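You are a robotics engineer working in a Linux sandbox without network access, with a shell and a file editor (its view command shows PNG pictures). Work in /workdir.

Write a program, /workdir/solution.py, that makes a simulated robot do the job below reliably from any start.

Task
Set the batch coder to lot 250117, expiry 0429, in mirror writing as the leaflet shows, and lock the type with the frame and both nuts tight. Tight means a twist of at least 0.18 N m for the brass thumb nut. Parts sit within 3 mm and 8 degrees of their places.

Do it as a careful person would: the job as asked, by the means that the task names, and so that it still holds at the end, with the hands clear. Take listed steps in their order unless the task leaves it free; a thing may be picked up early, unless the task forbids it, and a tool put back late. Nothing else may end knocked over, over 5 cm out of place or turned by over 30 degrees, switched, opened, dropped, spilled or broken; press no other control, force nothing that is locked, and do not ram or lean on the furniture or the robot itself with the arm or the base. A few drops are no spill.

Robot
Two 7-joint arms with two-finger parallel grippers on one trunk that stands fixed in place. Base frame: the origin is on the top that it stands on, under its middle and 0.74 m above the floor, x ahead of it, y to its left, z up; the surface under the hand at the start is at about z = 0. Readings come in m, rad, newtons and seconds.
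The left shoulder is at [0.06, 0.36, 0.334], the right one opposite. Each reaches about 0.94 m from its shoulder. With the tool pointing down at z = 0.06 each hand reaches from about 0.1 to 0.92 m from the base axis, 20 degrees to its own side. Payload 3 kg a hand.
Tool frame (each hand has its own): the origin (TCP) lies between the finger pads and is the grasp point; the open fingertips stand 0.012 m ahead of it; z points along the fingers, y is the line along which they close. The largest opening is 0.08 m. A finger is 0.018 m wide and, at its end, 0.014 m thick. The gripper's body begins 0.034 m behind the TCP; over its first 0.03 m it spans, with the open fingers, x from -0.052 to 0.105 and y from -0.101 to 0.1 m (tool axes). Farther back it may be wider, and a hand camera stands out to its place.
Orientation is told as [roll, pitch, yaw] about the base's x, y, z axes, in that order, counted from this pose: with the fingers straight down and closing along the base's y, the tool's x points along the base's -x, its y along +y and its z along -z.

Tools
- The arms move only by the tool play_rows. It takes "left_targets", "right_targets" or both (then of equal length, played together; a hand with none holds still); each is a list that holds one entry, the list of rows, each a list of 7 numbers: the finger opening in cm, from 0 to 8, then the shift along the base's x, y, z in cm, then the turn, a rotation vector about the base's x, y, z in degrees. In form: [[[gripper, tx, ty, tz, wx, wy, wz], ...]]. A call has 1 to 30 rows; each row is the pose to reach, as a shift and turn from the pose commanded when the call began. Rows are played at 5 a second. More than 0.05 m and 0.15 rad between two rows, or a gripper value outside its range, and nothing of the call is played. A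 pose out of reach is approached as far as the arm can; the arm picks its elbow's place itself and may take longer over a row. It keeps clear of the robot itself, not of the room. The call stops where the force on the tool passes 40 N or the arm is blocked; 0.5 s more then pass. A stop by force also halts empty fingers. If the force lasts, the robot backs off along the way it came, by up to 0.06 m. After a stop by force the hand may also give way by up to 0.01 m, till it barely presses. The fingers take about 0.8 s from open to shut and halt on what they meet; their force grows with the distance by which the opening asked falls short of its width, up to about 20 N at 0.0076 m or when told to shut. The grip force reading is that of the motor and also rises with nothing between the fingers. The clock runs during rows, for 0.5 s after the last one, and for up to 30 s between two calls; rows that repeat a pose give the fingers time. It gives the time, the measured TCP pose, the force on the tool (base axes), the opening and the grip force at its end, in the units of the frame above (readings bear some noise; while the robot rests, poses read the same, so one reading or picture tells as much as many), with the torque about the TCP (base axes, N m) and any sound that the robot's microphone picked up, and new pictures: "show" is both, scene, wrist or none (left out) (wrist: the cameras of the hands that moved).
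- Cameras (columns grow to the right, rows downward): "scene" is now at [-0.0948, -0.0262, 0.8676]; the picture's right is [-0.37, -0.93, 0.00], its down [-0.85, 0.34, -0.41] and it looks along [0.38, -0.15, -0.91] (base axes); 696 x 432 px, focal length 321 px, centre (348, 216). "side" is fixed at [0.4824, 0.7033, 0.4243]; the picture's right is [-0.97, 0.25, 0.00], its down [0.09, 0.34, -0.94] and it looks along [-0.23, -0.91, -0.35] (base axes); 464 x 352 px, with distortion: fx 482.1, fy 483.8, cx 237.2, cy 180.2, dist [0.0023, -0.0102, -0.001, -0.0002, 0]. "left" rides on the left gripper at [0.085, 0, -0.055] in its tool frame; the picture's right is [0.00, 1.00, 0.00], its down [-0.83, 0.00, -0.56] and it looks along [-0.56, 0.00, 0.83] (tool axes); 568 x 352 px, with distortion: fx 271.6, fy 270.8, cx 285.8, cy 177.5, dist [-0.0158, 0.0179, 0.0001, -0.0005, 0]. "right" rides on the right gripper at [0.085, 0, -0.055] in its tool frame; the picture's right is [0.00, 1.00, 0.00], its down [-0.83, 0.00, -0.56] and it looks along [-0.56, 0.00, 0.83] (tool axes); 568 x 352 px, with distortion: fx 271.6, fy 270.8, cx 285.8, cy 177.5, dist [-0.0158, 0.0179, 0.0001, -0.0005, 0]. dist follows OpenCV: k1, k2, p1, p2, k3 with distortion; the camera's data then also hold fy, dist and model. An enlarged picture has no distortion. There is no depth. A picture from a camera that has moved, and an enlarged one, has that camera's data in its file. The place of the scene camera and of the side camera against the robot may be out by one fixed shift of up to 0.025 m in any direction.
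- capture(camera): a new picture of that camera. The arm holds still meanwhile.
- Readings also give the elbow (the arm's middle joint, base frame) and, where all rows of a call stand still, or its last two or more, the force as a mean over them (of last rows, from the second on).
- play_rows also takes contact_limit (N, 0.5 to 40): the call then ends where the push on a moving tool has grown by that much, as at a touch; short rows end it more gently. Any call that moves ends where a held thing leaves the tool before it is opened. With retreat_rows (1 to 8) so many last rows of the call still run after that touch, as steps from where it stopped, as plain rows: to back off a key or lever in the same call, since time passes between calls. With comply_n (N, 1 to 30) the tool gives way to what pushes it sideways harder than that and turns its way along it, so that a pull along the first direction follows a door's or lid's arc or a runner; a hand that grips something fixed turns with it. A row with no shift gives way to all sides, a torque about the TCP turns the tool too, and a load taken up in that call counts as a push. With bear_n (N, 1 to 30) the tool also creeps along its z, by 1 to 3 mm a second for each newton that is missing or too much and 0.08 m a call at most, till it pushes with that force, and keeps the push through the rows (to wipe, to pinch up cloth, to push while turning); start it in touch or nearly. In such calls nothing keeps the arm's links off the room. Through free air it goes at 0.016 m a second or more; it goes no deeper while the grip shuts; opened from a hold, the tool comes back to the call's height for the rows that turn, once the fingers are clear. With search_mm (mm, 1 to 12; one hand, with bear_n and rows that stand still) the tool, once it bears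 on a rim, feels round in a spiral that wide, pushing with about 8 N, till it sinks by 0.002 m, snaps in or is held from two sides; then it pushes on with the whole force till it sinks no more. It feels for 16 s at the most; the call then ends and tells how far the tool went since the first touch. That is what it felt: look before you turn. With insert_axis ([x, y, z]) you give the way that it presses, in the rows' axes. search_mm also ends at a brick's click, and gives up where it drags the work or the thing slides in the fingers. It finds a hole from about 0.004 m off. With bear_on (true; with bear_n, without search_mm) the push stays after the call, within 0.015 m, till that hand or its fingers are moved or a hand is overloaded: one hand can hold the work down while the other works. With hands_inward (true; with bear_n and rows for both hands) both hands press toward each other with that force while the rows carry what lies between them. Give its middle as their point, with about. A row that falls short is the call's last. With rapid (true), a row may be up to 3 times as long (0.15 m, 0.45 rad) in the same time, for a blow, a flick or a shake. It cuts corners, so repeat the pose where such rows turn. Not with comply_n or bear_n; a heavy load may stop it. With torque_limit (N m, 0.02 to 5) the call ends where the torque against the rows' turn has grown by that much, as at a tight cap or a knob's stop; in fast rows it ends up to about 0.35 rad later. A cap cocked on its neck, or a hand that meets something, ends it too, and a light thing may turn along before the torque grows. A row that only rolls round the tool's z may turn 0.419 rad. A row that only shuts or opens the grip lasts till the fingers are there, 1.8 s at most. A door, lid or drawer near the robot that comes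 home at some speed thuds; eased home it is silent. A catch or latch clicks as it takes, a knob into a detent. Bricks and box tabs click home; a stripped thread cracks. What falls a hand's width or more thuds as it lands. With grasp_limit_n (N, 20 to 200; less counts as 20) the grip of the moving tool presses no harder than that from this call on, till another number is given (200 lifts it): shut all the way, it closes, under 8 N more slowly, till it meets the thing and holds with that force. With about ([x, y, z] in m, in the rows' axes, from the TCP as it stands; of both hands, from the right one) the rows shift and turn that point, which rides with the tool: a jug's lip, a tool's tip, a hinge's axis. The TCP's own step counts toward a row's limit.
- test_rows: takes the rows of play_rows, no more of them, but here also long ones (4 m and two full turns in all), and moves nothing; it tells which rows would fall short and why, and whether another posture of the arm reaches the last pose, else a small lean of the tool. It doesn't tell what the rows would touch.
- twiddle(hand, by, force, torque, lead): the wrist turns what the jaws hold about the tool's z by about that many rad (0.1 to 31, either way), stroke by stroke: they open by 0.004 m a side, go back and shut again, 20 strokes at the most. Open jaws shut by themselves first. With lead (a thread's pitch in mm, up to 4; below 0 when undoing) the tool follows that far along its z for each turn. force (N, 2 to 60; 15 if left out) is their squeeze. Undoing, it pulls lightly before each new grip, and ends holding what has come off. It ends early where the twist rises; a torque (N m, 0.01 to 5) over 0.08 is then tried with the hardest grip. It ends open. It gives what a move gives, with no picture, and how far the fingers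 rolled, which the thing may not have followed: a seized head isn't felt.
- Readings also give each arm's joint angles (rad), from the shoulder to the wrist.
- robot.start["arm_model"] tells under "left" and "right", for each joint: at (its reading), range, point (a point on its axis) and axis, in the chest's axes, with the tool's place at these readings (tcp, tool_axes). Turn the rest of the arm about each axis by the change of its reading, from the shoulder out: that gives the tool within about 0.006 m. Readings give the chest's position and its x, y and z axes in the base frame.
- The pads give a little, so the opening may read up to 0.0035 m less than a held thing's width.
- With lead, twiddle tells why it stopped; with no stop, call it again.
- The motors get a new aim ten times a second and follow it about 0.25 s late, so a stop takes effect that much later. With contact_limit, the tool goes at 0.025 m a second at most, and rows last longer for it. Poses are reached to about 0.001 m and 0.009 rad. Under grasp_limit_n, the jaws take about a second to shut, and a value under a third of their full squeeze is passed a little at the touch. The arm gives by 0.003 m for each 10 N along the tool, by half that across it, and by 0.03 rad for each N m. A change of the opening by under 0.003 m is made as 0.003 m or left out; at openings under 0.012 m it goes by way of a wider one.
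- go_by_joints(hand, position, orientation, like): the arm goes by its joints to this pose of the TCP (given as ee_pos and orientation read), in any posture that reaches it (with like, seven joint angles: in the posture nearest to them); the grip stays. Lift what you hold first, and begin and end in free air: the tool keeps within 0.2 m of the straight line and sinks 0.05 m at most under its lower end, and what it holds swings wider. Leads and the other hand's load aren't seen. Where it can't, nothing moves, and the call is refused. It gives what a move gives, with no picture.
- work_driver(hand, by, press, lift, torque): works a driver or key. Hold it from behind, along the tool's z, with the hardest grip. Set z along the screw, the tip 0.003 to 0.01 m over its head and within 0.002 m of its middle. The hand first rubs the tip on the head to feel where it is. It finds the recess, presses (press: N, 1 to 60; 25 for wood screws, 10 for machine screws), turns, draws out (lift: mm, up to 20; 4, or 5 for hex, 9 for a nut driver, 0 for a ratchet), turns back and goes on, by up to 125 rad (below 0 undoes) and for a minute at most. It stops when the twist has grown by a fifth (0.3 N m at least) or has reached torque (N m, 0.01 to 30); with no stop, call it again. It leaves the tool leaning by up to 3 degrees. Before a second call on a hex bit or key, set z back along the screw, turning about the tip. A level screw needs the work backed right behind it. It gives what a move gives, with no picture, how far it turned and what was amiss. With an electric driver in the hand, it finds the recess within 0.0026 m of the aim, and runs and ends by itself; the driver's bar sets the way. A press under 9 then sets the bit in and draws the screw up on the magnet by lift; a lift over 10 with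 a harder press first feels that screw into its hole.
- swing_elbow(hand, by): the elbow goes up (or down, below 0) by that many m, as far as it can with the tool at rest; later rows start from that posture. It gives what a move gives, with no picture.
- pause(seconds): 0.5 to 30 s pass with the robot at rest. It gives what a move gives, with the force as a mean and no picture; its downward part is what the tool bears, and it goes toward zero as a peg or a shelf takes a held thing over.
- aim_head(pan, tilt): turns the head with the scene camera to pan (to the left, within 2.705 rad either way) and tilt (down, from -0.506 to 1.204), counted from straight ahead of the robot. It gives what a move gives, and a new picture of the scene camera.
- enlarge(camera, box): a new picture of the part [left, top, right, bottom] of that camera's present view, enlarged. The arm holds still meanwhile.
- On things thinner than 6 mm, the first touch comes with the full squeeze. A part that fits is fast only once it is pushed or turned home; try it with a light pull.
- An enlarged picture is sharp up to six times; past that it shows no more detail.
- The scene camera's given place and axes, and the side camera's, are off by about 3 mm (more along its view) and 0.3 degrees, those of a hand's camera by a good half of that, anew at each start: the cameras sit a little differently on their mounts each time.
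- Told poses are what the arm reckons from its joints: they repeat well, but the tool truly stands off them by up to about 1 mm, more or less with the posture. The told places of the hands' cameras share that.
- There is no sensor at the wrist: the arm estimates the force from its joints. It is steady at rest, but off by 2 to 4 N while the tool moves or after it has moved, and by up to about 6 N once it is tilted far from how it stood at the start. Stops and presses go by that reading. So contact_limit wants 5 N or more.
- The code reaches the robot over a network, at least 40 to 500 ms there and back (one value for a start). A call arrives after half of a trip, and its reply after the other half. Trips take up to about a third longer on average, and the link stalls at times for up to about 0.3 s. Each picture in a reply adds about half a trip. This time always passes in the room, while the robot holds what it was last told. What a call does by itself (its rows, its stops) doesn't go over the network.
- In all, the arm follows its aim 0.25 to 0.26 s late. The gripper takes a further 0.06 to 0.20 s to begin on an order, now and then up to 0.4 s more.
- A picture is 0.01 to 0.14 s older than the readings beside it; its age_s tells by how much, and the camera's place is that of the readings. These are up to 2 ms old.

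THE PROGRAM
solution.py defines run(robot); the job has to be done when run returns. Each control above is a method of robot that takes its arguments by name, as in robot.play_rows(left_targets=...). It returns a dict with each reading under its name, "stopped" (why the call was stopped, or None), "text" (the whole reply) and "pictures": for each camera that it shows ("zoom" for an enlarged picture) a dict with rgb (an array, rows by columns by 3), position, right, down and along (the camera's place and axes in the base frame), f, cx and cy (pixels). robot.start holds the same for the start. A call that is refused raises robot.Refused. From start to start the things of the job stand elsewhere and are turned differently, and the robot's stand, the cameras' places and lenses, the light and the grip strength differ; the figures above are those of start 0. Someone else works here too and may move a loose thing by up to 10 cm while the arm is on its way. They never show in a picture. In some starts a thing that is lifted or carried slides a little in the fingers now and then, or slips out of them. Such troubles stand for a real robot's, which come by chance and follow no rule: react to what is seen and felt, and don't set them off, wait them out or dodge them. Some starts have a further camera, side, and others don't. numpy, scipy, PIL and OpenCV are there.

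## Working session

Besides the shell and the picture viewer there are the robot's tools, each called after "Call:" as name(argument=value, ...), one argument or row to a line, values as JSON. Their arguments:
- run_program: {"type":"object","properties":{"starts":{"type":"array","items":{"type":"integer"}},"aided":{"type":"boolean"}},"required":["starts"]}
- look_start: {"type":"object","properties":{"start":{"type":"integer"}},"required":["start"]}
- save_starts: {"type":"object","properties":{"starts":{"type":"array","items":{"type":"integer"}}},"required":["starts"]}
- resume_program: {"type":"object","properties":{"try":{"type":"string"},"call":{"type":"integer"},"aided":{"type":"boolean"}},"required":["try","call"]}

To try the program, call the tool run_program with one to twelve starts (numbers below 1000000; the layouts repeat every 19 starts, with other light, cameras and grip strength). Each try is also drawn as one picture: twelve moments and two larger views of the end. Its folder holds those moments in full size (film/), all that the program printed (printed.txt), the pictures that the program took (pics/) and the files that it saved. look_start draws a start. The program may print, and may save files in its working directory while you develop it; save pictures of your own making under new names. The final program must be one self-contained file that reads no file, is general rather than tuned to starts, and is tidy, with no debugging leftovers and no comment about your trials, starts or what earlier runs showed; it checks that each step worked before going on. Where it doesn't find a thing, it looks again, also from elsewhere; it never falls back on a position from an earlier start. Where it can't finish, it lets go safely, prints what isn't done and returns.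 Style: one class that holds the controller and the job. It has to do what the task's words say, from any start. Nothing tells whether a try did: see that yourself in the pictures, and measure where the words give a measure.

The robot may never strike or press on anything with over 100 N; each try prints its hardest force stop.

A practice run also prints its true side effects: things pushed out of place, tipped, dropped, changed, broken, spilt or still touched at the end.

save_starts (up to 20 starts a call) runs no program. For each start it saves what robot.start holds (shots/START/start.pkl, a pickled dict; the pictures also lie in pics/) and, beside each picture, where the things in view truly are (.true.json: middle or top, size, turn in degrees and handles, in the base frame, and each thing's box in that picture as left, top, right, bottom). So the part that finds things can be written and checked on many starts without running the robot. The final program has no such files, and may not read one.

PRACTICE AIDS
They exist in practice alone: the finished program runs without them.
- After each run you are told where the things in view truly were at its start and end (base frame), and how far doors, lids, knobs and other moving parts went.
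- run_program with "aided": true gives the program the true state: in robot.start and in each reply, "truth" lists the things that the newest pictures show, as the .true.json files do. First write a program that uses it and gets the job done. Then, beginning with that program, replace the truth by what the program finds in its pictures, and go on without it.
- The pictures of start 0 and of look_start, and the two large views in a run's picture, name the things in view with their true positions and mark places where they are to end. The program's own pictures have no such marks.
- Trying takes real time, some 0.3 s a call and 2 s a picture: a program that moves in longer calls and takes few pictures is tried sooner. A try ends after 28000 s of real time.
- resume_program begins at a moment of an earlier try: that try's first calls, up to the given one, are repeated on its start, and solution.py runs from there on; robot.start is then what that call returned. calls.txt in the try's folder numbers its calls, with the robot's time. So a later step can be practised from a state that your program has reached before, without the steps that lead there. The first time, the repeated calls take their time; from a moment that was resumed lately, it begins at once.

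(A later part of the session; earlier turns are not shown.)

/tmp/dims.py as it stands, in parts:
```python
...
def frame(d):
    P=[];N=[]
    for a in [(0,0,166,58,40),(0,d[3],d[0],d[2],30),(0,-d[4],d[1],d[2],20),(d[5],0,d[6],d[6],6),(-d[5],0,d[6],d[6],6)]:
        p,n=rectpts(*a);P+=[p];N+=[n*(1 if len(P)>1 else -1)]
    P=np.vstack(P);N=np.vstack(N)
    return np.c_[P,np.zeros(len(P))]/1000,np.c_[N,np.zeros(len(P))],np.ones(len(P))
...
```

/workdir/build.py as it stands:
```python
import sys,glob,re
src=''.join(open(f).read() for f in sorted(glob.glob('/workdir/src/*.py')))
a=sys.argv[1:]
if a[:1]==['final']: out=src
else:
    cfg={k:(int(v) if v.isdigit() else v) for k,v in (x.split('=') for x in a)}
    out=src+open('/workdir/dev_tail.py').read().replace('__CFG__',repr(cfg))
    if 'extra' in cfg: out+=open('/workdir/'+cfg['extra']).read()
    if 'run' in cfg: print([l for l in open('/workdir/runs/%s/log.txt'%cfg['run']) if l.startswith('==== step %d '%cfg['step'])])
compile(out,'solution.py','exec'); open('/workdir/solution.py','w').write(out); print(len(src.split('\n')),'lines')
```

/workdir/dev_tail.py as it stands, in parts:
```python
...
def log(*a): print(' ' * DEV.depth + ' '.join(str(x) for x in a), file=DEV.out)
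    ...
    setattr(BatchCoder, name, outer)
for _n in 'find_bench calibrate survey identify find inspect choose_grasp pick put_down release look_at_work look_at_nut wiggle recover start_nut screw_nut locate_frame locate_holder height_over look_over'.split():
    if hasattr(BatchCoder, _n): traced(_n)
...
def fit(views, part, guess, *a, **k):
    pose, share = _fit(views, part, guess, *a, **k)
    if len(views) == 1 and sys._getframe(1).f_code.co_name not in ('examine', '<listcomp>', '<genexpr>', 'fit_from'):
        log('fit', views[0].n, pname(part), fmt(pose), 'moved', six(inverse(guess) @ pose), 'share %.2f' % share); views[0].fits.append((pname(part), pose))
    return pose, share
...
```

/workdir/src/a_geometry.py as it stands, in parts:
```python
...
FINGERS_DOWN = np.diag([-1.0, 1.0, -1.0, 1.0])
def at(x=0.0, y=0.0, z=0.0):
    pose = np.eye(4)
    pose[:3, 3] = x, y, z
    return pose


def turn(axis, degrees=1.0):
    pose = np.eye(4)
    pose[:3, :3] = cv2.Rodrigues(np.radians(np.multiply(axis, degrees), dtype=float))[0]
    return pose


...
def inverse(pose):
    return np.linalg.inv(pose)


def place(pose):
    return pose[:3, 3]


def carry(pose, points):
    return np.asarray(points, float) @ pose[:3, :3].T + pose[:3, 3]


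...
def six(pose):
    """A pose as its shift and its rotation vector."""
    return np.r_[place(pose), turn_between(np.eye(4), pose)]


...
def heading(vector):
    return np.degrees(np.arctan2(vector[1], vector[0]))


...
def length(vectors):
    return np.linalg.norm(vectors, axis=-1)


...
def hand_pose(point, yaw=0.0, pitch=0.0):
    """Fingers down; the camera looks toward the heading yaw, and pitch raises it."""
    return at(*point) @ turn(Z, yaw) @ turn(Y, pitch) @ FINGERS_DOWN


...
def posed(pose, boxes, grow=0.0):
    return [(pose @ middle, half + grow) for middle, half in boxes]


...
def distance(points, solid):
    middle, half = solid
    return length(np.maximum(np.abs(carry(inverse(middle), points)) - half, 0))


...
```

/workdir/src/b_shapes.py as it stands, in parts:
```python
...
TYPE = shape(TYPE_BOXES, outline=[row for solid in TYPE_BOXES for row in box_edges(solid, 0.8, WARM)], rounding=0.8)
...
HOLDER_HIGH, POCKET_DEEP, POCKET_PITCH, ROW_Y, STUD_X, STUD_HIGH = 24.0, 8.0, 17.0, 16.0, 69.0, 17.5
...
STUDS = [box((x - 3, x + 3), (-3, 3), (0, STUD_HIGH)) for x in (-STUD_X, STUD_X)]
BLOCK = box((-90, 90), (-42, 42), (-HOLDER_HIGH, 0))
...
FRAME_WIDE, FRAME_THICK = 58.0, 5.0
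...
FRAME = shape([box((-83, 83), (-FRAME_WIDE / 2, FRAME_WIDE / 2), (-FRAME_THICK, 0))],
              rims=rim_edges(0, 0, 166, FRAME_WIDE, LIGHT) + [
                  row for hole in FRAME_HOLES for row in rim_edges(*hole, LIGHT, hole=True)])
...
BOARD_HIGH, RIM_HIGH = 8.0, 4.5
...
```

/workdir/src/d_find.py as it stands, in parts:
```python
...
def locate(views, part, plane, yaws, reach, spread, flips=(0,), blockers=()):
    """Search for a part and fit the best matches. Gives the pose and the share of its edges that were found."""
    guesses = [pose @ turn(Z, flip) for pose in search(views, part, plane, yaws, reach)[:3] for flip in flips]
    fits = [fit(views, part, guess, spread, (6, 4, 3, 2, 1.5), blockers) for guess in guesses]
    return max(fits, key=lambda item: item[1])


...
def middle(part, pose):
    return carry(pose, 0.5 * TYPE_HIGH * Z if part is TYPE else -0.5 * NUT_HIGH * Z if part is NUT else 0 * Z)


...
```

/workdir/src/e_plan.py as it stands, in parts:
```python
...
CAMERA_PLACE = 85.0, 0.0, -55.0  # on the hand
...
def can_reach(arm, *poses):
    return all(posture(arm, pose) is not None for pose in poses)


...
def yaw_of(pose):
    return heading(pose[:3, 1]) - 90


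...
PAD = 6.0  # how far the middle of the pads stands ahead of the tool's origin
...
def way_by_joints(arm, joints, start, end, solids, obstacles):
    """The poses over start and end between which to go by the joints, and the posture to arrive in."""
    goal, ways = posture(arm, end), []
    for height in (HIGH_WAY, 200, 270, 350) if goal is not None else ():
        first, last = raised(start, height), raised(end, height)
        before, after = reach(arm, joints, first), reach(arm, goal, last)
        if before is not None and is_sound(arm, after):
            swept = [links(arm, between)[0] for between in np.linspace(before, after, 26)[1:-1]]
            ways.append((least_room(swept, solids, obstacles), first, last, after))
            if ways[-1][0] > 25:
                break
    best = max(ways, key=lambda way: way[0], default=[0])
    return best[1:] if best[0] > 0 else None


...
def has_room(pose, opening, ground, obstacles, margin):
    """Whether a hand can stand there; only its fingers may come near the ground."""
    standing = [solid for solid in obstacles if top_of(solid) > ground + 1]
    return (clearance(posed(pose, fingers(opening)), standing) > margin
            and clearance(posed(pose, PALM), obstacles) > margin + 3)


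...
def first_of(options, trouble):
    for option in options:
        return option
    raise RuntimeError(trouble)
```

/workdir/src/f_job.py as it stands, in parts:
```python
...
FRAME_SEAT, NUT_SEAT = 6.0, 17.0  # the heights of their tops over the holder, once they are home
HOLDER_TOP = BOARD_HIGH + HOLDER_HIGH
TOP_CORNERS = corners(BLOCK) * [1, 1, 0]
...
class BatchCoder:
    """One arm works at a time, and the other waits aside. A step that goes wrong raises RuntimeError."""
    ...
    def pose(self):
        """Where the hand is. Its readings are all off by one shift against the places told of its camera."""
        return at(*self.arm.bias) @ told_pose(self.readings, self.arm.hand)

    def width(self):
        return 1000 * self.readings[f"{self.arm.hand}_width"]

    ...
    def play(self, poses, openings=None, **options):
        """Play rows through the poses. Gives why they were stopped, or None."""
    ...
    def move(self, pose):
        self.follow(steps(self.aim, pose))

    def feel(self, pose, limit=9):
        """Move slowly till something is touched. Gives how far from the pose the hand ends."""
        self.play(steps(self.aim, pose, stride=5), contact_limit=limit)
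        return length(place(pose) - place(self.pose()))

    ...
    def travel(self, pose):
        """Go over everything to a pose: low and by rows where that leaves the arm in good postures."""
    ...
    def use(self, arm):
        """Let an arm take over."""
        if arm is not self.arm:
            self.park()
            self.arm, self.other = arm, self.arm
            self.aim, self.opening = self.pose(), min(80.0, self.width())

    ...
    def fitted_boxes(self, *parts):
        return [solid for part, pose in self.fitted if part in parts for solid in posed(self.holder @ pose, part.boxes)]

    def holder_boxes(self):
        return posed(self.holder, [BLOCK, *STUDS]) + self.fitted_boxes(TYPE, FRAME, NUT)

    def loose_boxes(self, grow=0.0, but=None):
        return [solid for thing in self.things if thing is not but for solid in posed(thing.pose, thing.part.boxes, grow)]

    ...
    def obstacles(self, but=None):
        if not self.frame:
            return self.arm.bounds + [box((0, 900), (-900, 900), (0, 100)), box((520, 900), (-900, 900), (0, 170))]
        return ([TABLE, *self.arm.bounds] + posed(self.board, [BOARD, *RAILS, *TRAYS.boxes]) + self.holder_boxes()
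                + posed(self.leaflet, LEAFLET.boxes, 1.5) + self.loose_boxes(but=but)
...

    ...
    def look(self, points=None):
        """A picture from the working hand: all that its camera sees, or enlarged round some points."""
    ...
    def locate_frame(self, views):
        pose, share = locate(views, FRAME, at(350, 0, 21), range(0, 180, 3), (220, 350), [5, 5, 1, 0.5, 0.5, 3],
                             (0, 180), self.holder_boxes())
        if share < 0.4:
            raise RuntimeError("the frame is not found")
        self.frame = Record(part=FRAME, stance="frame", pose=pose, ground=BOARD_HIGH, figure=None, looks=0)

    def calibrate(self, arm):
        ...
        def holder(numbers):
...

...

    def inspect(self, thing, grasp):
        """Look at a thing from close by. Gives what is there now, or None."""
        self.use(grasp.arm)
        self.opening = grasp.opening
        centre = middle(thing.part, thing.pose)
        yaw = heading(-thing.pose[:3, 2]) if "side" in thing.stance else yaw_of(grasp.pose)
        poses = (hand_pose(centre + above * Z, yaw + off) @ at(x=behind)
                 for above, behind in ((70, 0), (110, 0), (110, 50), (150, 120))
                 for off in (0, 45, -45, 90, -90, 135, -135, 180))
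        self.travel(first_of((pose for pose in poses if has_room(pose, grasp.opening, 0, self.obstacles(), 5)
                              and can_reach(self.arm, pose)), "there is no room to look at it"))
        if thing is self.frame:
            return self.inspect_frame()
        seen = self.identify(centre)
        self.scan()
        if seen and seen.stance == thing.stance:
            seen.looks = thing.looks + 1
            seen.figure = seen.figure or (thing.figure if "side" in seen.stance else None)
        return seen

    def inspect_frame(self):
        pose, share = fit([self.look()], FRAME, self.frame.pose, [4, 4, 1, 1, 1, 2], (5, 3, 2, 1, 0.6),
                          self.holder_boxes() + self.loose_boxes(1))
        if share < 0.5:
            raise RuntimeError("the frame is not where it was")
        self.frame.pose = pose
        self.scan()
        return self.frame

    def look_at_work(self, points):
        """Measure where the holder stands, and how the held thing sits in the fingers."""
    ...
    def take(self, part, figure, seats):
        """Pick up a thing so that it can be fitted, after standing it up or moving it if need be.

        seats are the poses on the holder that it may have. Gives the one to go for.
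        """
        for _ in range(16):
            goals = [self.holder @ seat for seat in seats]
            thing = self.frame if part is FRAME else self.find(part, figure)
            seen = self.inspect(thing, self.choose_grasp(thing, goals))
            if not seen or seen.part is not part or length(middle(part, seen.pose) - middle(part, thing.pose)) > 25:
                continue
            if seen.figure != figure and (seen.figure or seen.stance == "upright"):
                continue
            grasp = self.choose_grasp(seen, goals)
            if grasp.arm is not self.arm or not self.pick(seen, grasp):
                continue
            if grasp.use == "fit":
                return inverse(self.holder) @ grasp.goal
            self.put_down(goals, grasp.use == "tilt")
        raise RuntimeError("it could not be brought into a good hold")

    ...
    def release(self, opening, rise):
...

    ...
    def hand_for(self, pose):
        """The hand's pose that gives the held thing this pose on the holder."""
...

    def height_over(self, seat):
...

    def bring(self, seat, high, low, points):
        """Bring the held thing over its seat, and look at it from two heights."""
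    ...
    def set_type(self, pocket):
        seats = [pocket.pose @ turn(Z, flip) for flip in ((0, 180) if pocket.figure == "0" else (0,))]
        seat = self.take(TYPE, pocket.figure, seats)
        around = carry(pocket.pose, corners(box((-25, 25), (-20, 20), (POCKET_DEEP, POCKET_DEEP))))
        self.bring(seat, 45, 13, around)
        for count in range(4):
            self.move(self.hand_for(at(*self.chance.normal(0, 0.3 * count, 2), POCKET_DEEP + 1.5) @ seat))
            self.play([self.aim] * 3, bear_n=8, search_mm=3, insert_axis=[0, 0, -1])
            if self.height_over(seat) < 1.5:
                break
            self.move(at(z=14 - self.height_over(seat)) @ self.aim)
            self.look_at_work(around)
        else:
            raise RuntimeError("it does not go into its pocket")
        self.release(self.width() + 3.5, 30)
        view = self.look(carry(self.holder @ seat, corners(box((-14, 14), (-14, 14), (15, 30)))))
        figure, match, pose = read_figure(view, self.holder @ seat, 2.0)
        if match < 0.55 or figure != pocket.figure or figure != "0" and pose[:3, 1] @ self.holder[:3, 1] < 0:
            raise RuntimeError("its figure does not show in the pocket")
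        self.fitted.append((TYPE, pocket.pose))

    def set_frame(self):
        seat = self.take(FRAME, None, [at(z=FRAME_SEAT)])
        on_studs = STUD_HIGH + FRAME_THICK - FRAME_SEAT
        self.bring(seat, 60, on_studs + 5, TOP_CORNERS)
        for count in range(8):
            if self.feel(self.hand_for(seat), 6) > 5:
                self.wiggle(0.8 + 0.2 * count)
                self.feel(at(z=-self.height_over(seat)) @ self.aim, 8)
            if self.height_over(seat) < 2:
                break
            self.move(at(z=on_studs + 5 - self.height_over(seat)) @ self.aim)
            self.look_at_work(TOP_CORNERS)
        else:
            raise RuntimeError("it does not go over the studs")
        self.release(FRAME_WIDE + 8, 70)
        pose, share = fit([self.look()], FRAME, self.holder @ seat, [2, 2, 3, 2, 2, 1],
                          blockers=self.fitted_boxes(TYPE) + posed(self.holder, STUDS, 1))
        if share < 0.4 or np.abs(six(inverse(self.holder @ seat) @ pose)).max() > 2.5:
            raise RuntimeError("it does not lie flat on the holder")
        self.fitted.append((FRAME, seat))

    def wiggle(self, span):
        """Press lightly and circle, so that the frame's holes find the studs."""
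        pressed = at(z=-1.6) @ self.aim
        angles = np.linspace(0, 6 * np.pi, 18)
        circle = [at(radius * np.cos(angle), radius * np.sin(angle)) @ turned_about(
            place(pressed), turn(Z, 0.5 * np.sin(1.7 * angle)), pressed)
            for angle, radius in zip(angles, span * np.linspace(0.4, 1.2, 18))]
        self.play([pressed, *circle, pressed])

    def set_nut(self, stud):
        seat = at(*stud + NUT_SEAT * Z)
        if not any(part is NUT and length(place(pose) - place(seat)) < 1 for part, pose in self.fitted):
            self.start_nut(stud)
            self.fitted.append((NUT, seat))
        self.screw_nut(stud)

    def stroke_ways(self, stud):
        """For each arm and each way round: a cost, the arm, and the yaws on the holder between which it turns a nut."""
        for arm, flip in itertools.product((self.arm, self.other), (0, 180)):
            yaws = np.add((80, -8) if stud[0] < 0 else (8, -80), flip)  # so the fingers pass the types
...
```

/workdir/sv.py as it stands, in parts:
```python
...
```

```bash
cd /workdir && python3 sv.py 023_start12 2 1.3 315p 323p 339p 347p; grep -E "^\.(314|322|338|346) " runs/023_start12/log.txt | cut -c150-900
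```

```text
 the force on the tool passed its limit at 40 N (the readings are from after the  

 it sank and bears again, or is held from two sides; the commanded pose is now th 
```

View /workdir/v/m.png

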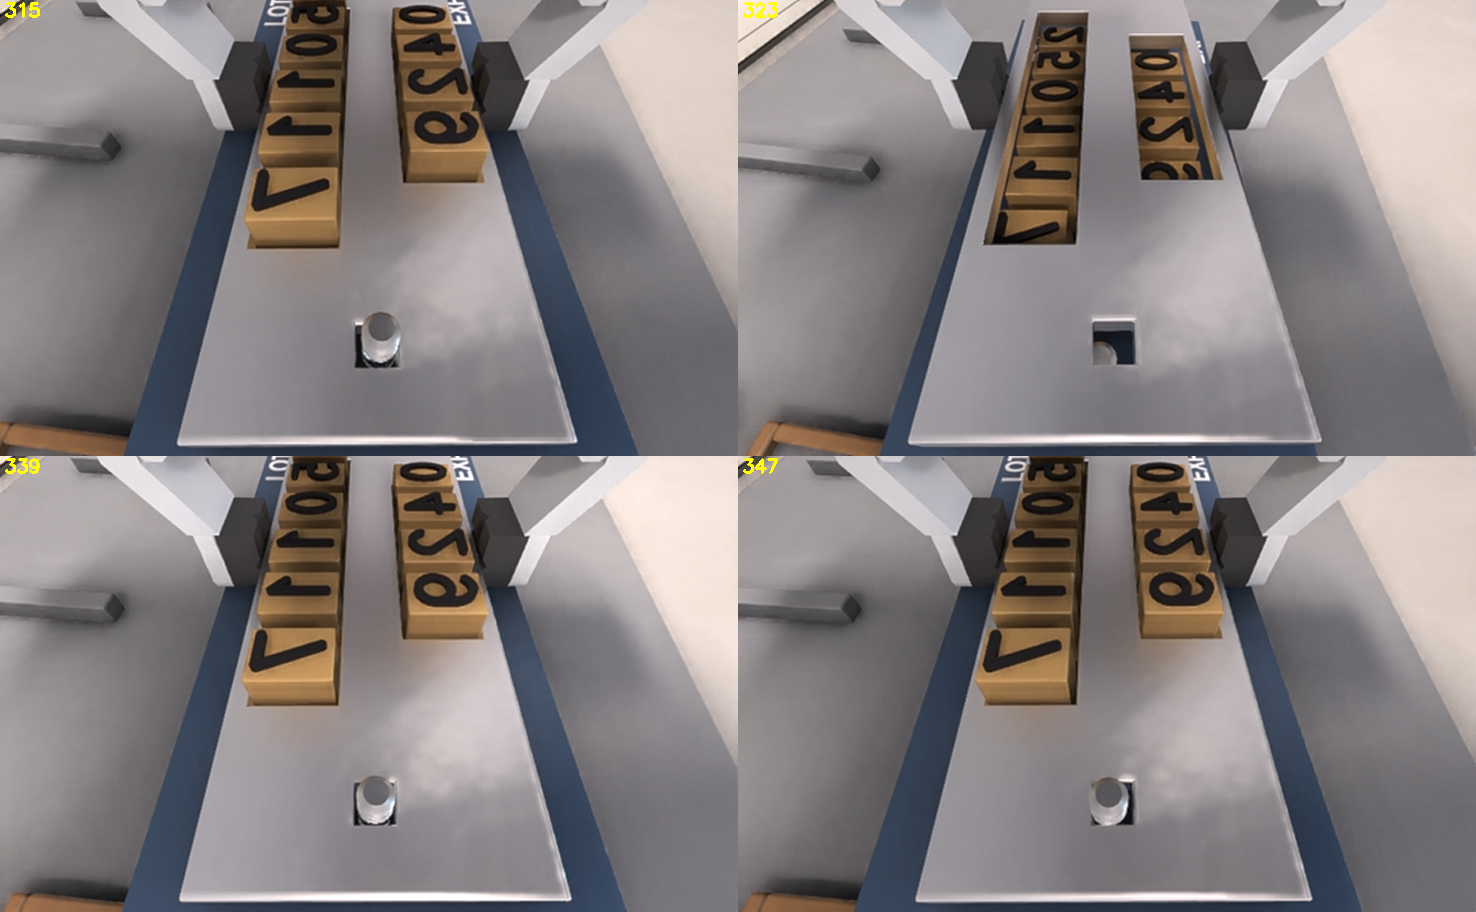

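```bash
cd /workdir && cat > x1.py <<'E'
def patch(self):
    for arm,b in ((self.arm,0),(self.other,0)):
        arm.camera.mount[:3,3]=CAMERA_PLACE
        arm.bias=np.array({'left':[-0.38,0.59,0.72],'right':[0.91,-0.02,-1.25]}[arm.hand])
    self.aim=at(*self.arm.bias)@self.aim
def exp(self):
    if not hasattr(self.arm,'bias'): patch(self)
    seat=at(z=FRAME_SEAT); on_studs = STUD_HIGH + FRAME_THICK - FRAME_SEAT
    self.take(FRAME,None,[seat])
    s=np.sign(self.holder[0,1])
    for x,y,w in [(0,0,0),(.6,0,0),(0,.6,0),(-.6,-.6,0),(0,0,.4),(0,0,-.4),(-.6,0,0),(0,-.6,0),(0,0,0)]:
        self.travel(self.hand_for(at(y=75*s,z=35)@seat)); self.look_at_work(TOP_CORNERS)
        log('held',six(inverse(FINGERS_DOWN)@self.held.pose))
        self.move(self.hand_for(at(z=35)@seat))
        self.move(self.hand_for(at(x,y,on_studs+3)@seat@turn(Z,w)))
        log('BEFORE',x,y,w,err(self,seat))
        self.feel(self.hand_for(at(x,y,4)@seat@turn(Z,w)),6); log('  felt',err(self,seat))
        for k in range(3):
            if err(self,seat)[2]<8: break
            self.wiggle(1.0); log('  wiggled',err(self,seat),self.readings[self.arm.hand+'_ft_force'])
            self.feel(at(z=4-self.height_over(seat))@self.aim,6); log('  felt',err(self,seat))
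        self.move(at(z=35-err(self,seat)[2])@self.aim)
def err(self,seat): return six(inverse(self.holder @ seat) @ self.pose() @ self.held.pose)
BatchCoder.set_frame=exp
E
python3 build.py run=021_start12 step=12 last=12 extra=x1.py
```

```text
['==== step 12 the frame after call 298 cpu 18 13:01:08\n']
1496 lines
```

Call:
resume_program(
  try="021_start12",
  call=298,
)

```text
start 12: the program ran to its end; ended at 572 s after 97 calls; force stops 0; side effects: coder frame is still touched; picture: runs/024_start12/film.png
truly, at the start (base frame, m): blue type holder middle [0.308, 0.028, 0.029], turned -85.0 degrees; figure zero type middle [0.433, 0.276, 0.021], turned 128.0 degrees; figure zero type middle [0.421, -0.13, 0.021], turned 147.0 degrees; figure one type middle [0.448, 0.195, 0.021], turned 54.0 degrees; figure one type middle [0.241, 0.155, 0.021], turned 5.0 degrees; figure two type middle [0.202, 0.192, 0.021], turned 32.0 degrees; figure two type middle [0.205, -0.14, 0.021], turned 85.0 degrees; figure four type middle [0.45, -0.24, 0.021], turned 94.0 degrees; figure five type middle [0.487, -0.272, 0.021], turned 154.0 degrees; figure seven type middle [0.224, -0.228, 0.021], turned -28.0 degrees; figure nine type middle [0.268, -0.328, 0.021], turned -107.0 degrees; locking frame middle [0.435, -0.02, 0.019], turned -90.0 degrees; brass thumb nut middle [0.4, 0.133, 0.014], turned -76.0 degrees; brass thumb nut middle [0.486, -0.135, 0.014], turned 155.0 degrees; coder leaflet middle [0.62, -0.011, 0.133], turned -91.0 degrees; figure three type middle [0.345, -0.189, 0.021], turned -88.0 degrees
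truly, at the end (base frame, m): blue type holder middle [0.308, 0.028, 0.029], turned -85.0 degrees; figure zero type middle [0.324, 0.02, 0.038], turned 95.0 degrees; figure zero type middle [0.294, 0.001, 0.037], turned -84.0 degrees; figure one type middle [0.323, 0.037, 0.038], turned -84.0 degrees; figure one type middle [0.321, 0.055, 0.038], turned -84.0 degrees; figure two type middle [0.328, -0.013, 0.037], turned -84.0 degrees; figure two type middle [0.291, 0.034, 0.038], turned -84.0 degrees; figure four type middle [0.292, 0.017, 0.038], turned -84.0 degrees; figure five type middle [0.326, 0.003, 0.037], turned -85.0 degrees; figure seven type middle [0.32, 0.071, 0.038], turned -84.0 degrees; figure nine type middle [0.289, 0.051, 0.038], turned -84.0 degrees; locking frame middle [0.307, 0.028, 0.072], turned -84.0 degrees; brass thumb nut middle [0.4, 0.133, 0.014], turned -76.0 degrees; brass thumb nut middle [0.486, -0.135, 0.014], turned 155.0 degrees; coder work board middle [0.35, -0.02, 0.008], turned -90.0 degrees; figure three type middle [0.345, -0.189, 0.021], turned -88.0 degrees
The coder is set and locked.
```

```bash
cd /workdir && grep -E "BEFORE|felt|wiggled|^held|fit .* HOLDER|40 N" runs/024_start12/log.txt | cut -c1-200
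```

```text
 fit 311 HOLDER P[307.3  28.3  31.8] y-84.7 l0.0 moved [ 0.    0.05 -0.    0.   -0.01 -0.11] share 1.00
held [-0.33  0.03 -6.21  0.04  0.01  0.19]
BEFORE 0 0 0 [ 0.53  0.6  19.48  0.04 -0.1   0.02]
  felt [ 0.52  0.8  16.48  0.04  0.13  0.02]
  wiggled [ 0.77  0.2  15.78  0.22  0.13 -0.04] [-0.3, 0.4, 1.9]
  felt [ 0.56  0.11 14.58  0.16  0.13  0.02]
  wiggled [ 0.62  0.61 13.58  0.16  0.01  0.13] [-2.4, -0.3, -1.6]
  felt [0.29 0.34 3.38 0.16 0.01 0.24]
 fit 322 HOLDER P[307.6  28.4  31.8] y-84.8 l0.0 moved [-0.    0.28 -0.02  0.   -0.   -0.03] share 1.00
held [-0.47  0.05 -6.01  0.17  1.87  0.19]
BEFORE 0.6 0 0 [ 0.44 -0.69 19.18  0.05 -0.25 -0.02]
  felt [ 0.5  -0.09  4.38  0.05 -0.25 -0.02]
 fit 329 HOLDER P[307.2  28.3  31.8] y-84.8 l0.0 moved [ 0.   -0.39  0.03 -0.    0.    0.01] share 1.00
held [-0.46  0.05 -6.03  0.21  1.87  0.19]
BEFORE 0 0.6 0 [-0.72  1.18 19.36  0.04  0.04 -0.08]
  felt [ 0.38  1.08 16.56  0.04  0.04 -0.08]
  wiggled [ 0.06  0.87 16.36 -0.31 -0.02  0.02] [-1.2, -2.2, 3.0]
  felt [ 0.21  1.36 15.56 -0.31 -0.02  0.13]
  wiggled [-0.02  1.31 14.46  0.03  0.15  0.32] [-1.2, 0.0, -1.9]
  felt [ 0.16  1.09  3.96 -0.08  0.15  0.03]
 fit 340 HOLDER P[307.3  28.4  31.8] y-84.8 l0.0 moved [-0.    0.11 -0.01  0.   -0.   -0.01] share 1.00
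held [-0.52 -0.04 -5.38 -0.26  2.02  0.06]
BEFORE -0.6 -0.6 0 [-0.81 -1.29 18.91  0.14 -0.04 -0.08]
  felt [-0.04 -0.66 16.91  0.14 -0.04 -0.19]
  wiggled [-0.38 -1.02 16.71  0.26  0.01  0.04] [0.2, -0.9, 3.3]
  felt [-0.33 -0.44 16.71  0.14  0.01  0.03]
  wiggled [-0.   -0.15 16.51  0.26  0.01 -0.25] [-0.3, -2.3, 4.9]
  felt [-0.22 -0.32 15.91  0.37  0.01 -0.07]
  wiggled [-0.74 -0.8  14.81  0.14 -0.22  0.15] [-0.1, -0.2, -1.5]
  felt [-0.83 -0.5   4.11  0.03 -0.04 -0.08]
 fit 353 HOLDER P[307.4  28.4  31.8] y-84.7 l0.0 moved [ 0.    0.06 -0.    0.    0.    0.03] share 1.00
held [-0.08  0.05 -5.3  -0.48  3.77  0.1 ]
BEFORE 0 0 0.4 [ 0.2  -0.16 19.24 -0.31  0.05  0.15]
  felt [-0.19  0.19  4.14 -0.25  0.16  0.44]
 fit 360 HOLDER P[307.4  28.4  31.8] y-84.6 l0.0 moved [ 0.   -0.03  0.   -0.    0.01  0.12] share 1.00
held [-0.06  0.06 -5.31 -0.59  3.77  0.09]
BEFORE 0 0 -0.4 [-0.05 -0.33 19.36  0.16  0.27 -0.18]
  felt [-0.07  0.03  4.36 -0.36 -0.24 -0.5 ]
 fit 367 HOLDER P[307.3  28.4  31.8] y-84.5 l0.0 moved [ 0.   -0.02  0.   -0.    0.01  0.12] share 1.00
held [-0.05  0.07 -5.32 -0.61  3.78  0.09]
BEFORE -0.6 0 0 [-0.58 -0.17 19.93 -0.1  -0.12  0.03]
  felt [-0.46  0.12  4.53 -0.1  -0.06  0.09]
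 fit 374 HOLDER P[307.2  28.3  31.8] y-84.4 l0.0 moved [ 0.   -0.11  0.01 -0.    0.01  0.1 ] share 1.00
held [-0.03  0.08 -5.33 -0.65  3.78  0.1 ]
BEFORE 0 -0.6 0 [ 0.15 -0.73 19.29  0.04  0.17 -0.17]
  felt [ 0.26 -0.44 16.39  0.04  0.29 -0.11]
  wiggled [ 0.67 -0.45 16.39  0.27  0.17  0.3 ] [-0.3, -0.8, 3.0]
  felt [ 0.55 -0.74 16.39  0.27  0.12  0.3 ]
  wiggled [ 0.39 -0.24 16.39  0.15  0.17 -0.11] [1.1, -1.3, 2.4]
  felt [ 0.09 -0.31 16.39  0.15  0.17 -0.22]
  wiggled [ 0.5  -0.25 16.29  0.15  0.12  0.01] [2.1, -1.2, 3.0]
  felt [ 0.38 -0.35 16.39 -0.02  0.17 -0.  ]
 fit 387 HOLDER P[307.1  28.3  31.8] y-84.3 l0.0 moved [-0.   -0.11  0.01 -0.    0.01  0.1 ] share 1.00
held [-0.01  0.08 -5.32 -0.63  4.06  0.09]
BEFORE 0 0 0 [ 0.16 -0.67 19.74  0.06 -0.24 -0.1 ]
  felt [ 0.53  0.09 16.24  0.06 -0.24  0.01]
  wiggled [ 0.4  -0.07 15.84  0.29 -0.07  0.14] [0.3, 0.5, 2.5]
  felt [ 0.23  0.21 14.94 -0.06 -0.07  0.18]
  wiggled [-0.4   0.08 13.84  0.06  0.05  0.13] [0.6, -2.2, -0.4]
  felt [-0.35  0.57  4.44 -0.06  0.05 -0.11]
```

```bash
cd /workdir && python3 - <<'E'
p='/workdir/src/f_job.py'; s=open(p).read()
a=s.index('    def set_frame(self):'); b=s.index('    def set_nut(self, stud):')
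s=s[:a]+'''    def set_frame(self):
        seat = at(z=FRAME_SEAT)
        if not self.frame_is_home():
            self.take(FRAME, None, [seat])
            if not any(self.lower_frame(seat) for _ in range(5)):
                raise RuntimeError("it does not go over the types and the studs")
            self.release(FRAME_WIDE + 8, 50)
            self.frame.pose = self.holder @ seat
            if not self.frame_is_home():
                raise RuntimeError("it does not lie flat on the holder")
        self.frame.pose = None
        self.fitted.append((FRAME, seat))

    def frame_is_home(self):
        """Whether the frame, if it is on the holder at all, shows lying flat in its place."""
        home = self.holder @ at(z=FRAME_SEAT)
        if length(place(self.frame.pose) - place(home)) > 12:
            return False
        self.look_from_above(home, yaw_of(home), FRAME_WIDE + 8)
        pose, share = fit([self.look()], FRAME, home, [2, 2, 5, 4, 4, 1], (5, 3, 2, 1, 0.6),
                          self.fitted_boxes(TYPE) + posed(self.holder, STUDS, 1))
        return share > 0.5 and (np.abs(six(inverse(home) @ pose)) < [2.5, 2.5, 3.5, 2.5, 1.5, 2]).all()

    def lower_frame(self, seat):
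        """Measure from beside the holder, which the frame would hide, and coax it down. Gives whether it went."""
        sides = (self.hand_for(at(y=y * np.sign(self.holder[0, 1]), z=35) @ seat) for y in (75, -75))
        self.travel(first_of((pose for pose in sides if can_reach(self.arm, pose)
                              and has_room(pose, FRAME_WIDE, 0, self.obstacles(), 5)), "there is no room beside it"))
        self.look_at_work(TOP_CORNERS)
        for height in (35, 20):
            self.move(self.hand_for(at(z=height) @ seat))
        for span in (0, 1.1, 1.4, 1.7, 1.4, 2.0):
            if span:
                self.wiggle(self.hand_for(at(z=self.height_over(seat) - 1.6) @ seat), span)
            self.feel(at(z=3.5 - self.height_over(seat)) @ self.aim, 6)
            if self.height_over(seat) < 5.5:
                return True
        self.move(at(z=35 - self.height_over(seat)) @ self.aim)
        return False

    def wiggle(self, pressed, span):
        """Circle round a pose in which the hand presses lightly."""
        angles = np.linspace(0, 6 * np.pi, 18) + self.chance.uniform(0, 2 * np.pi)
        circle = [at(radius * np.cos(angle), radius * np.sin(angle)) @ pressed @ turn(Z, 0.5 * np.sin(1.7 * angle))
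                  for angle, radius in zip(angles, span * np.linspace(1.2, 0.4, 18))]
        self.play([pressed, *circle, pressed])

'''+s[b:]

s=s.replace('''        self.use(grasp.arm)
        self.opening = grasp.opening
        centre = middle(thing.part, thing.pose)
        yaw = heading(-thing.pose[:3, 2]) if "side" in thing.stance else yaw_of(grasp.pose)
        poses = (hand_pose(centre + above * Z, yaw + off) @ at(x=behind)
                 for above, behind in ((70, 0), (110, 0), (110, 50), (150, 120))
                 for off in (0, 45, -45, 90, -90, 135, -135, 180))
        self.travel(first_of((pose for pose in poses if has_room(pose, grasp.opening, 0, self.obstacles(), 5)
                              and can_reach(self.arm, pose)), "there is no room to look at it"))
        if thing is self.frame:''','''        self.use(grasp.arm)
        centre = middle(thing.part, thing.pose)
        yaw = heading(-thing.pose[:3, 2]) if "side" in thing.stance else yaw_of(grasp.pose)
        self.stand_over(centre, yaw, grasp.opening)
        if thing is self.frame:''')
s=s.replace('''    def inspect(self, thing, grasp):''','''    def stand_over(self, point, yaw, opening):
        """Take the empty hand to where its camera has a close view of a point."""
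        self.opening = opening
        poses = (hand_pose(point + above * Z, yaw + off) @ at(x=behind)
                 for above, behind in ((70, 0), (110, 0), (110, 50), (150, 120))
                 for off in (0, 45, -45, 90, -90, 135, -135, 180))
        self.travel(first_of((pose for pose in poses if has_room(pose, opening, 0, self.obstacles(), 5)
                              and can_reach(self.arm, pose)), "there is no room to look at it"))

    def inspect(self, thing, grasp):''')
s=s.replace("self.look_from_above(home, yaw_of(home), FRAME_WIDE + 8)","self.stand_over(place(home), yaw_of(self.aim), FRAME_WIDE + 8)")
s=s.replace("self.release(FRAME_WIDE + 8, 50)","self.release(FRAME_WIDE + 8, 30)")

s=s.replace('''        pose, share = locate(views, FRAME, at(350, 0, 21), range(0, 180, 3), (220, 350), [5, 5, 1, 0.5, 0.5, 3],
                             (0, 180), self.holder_boxes())
        if share < 0.4:
            raise RuntimeError("the frame is not found")
        self.frame = Record(part=FRAME, stance="frame", pose=pose, ground=BOARD_HIGH, figure=None, looks=0)
''','''        """The frame lies on its rails; if it has fallen, it may lie at other heights, and aslant."""
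        found = []
        for height in (21, 13, 30, 40, 54):
            found.append(locate(views, FRAME, at(350, 0, height), range(0, 180, 3), (220, 350), [5, 5, 4, 4, 4, 3],
                                (0, 180), self.fitted_boxes(TYPE)))
            if found[-1][1] > 0.75:
                break
        pose, share = max(found, key=lambda item: item[1])
        if share < 0.4:
            raise RuntimeError("the frame is not found")
        ground = HOLDER_TOP if distance(carry(inverse(self.holder), place(pose)) * [1, 1, 0], BLOCK) < 1 else BOARD_HIGH
        self.frame = Record(part=FRAME, stance="frame", pose=pose, ground=ground, figure=None, looks=0)
''')
s=s.replace('''self.frame.pose, [4, 4, 1, 1, 1, 2], (5, 3, 2, 1, 0.6),
                          self.holder_boxes() + self.loose_boxes(1))''','''self.frame.pose, [4, 4, 2, 2, 2, 2], (5, 3, 2, 1, 0.6),
                          self.holder_boxes() + self.loose_boxes(1))''')
s=s.replace('''            if grasp.use == "fit":
                return inverse''','''            if grasp.use == "fit" and self.width() < grasp.width + 0.8:
                return inverse''')
s=s.replace('''        self.bring(seat, 45, 13, around)
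        for count in range(4):
''','''        self.bring(seat, 45, 13, around)
        for count in range(4):
            if abs((inverse(seat) @ inverse(self.holder) @ self.hand_for(seat) @ at(z=PAD))[0, 3]) > 2:
                raise RuntimeError("it has slid in the fingers, which would meet its neighbours")
''')
open(p,'w').write(s)
p='/workdir/src/e_plan.py'; s=open(p).read()
s=s.replace('''            if ways[-1][0] > 25:
                break
    best = max(ways, key=lambda way: way[0], default=[0])
    return best[1:] if best[0] > 0 else None
''','''            if ways[-1][0] > 20:
                break
    enough = 0.6 * max([0] + [way[0] for way in ways])
    return next((way[1:] for way in ways if way[0] > enough), None)
''')
open(p,'w').write(s)
p='/workdir/dev_tail.py'; s=open(p).read()
s=s.replace("look_at_nut wiggle","look_at_nut wiggle frame_is_home lower_frame")
open(p,'w').write(s)
E
cat > x1.py <<'E'
def patch(self):
    for arm,b in ((self.arm,0),(self.other,0)):
        arm.camera.mount[:3,3]=CAMERA_PLACE
        arm.bias=np.array({'left':[-0.38,0.59,0.72],'right':[0.91,-0.02,-1.25]}[arm.hand])
    self.aim=at(*self.arm.bias)@self.aim
_sf=BatchCoder.set_frame
def exp(self):
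    if not hasattr(self.arm,'bias'): patch(self)
    _sf(self)
BatchCoder.set_frame=exp
E
python3 build.py run=021_start12 step=12 extra=x1.py
```

```text
['==== step 12 the frame after call 298 cpu 18 13:01:08\n']
1526 lines
```

Call:
resume_program(
  try="021_start12",
  call=298,
)

```text
start 12: the program ran to its end; ended at 975 s after 441 calls; force stops 0; side effects: none; picture: runs/025_start12/film.png
truly, at the start (base frame, m): blue type holder middle [0.308, 0.028, 0.029], turned -85.0 degrees; figure zero type middle [0.433, 0.276, 0.021], turned 128.0 degrees; figure zero type middle [0.421, -0.13, 0.021], turned 147.0 degrees; figure one type middle [0.448, 0.195, 0.021], turned 54.0 degrees; figure one type middle [0.241, 0.155, 0.021], turned 5.0 degrees; figure two type middle [0.202, 0.192, 0.021], turned 32.0 degrees; figure two type middle [0.205, -0.14, 0.021], turned 85.0 degrees; figure four type middle [0.45, -0.24, 0.021], turned 94.0 degrees; figure five type middle [0.487, -0.272, 0.021], turned 154.0 degrees; figure seven type middle [0.224, -0.228, 0.021], turned -28.0 degrees; figure nine type middle [0.268, -0.328, 0.021], turned -107.0 degrees; locking frame middle [0.435, -0.02, 0.019], turned -90.0 degrees; brass thumb nut middle [0.4, 0.133, 0.014], turned -76.0 degrees; brass thumb nut middle [0.486, -0.135, 0.014], turned 155.0 degrees; coder leaflet middle [0.62, -0.011, 0.133], turned -91.0 degrees; figure three type middle [0.345, -0.189, 0.021], turned -88.0 degrees
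truly, at the end (base frame, m): blue type holder middle [0.303, 0.029, 0.029], turned -82.0 degrees; figure zero type middle [0.32, 0.023, 0.038], turned 98.0 degrees; figure zero type middle [0.291, 0.002, 0.037], turned -82.0 degrees; figure one type middle [0.318, 0.04, 0.038], turned -82.0 degrees; figure one type middle [0.316, 0.056, 0.038], turned -82.0 degrees; figure two type middle [0.325, -0.011, 0.037], turned -82.0 degrees; figure two type middle [0.286, 0.035, 0.038], turned -82.0 degrees; figure four type middle [0.289, 0.018, 0.038], turned -82.0 degrees; figure five type middle [0.323, 0.006, 0.037], turned -82.0 degrees; figure seven type middle [0.313, 0.074, 0.038], turned -82.0 degrees; figure nine type middle [0.284, 0.052, 0.038], turned -82.0 degrees; locking frame middle [0.303, 0.029, 0.036], turned -82.0 degrees; brass thumb nut middle [0.294, 0.098, 0.044], turned -101.0 degrees; brass thumb nut middle [0.486, -0.135, 0.014], turned 155.0 degrees
Trouble with nut 1: the nut does not come down
Trouble with nut 1: the nut does not show on its stud
Trouble with nut 1: the nut does not show on its stud
Trouble with nut 1: the nut does not show on its stud
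Trouble with nut 1: the nut does not show on its stud
Trouble with nut 1: the nut does not show on its stud
Not done: nut 1; nut 2
```

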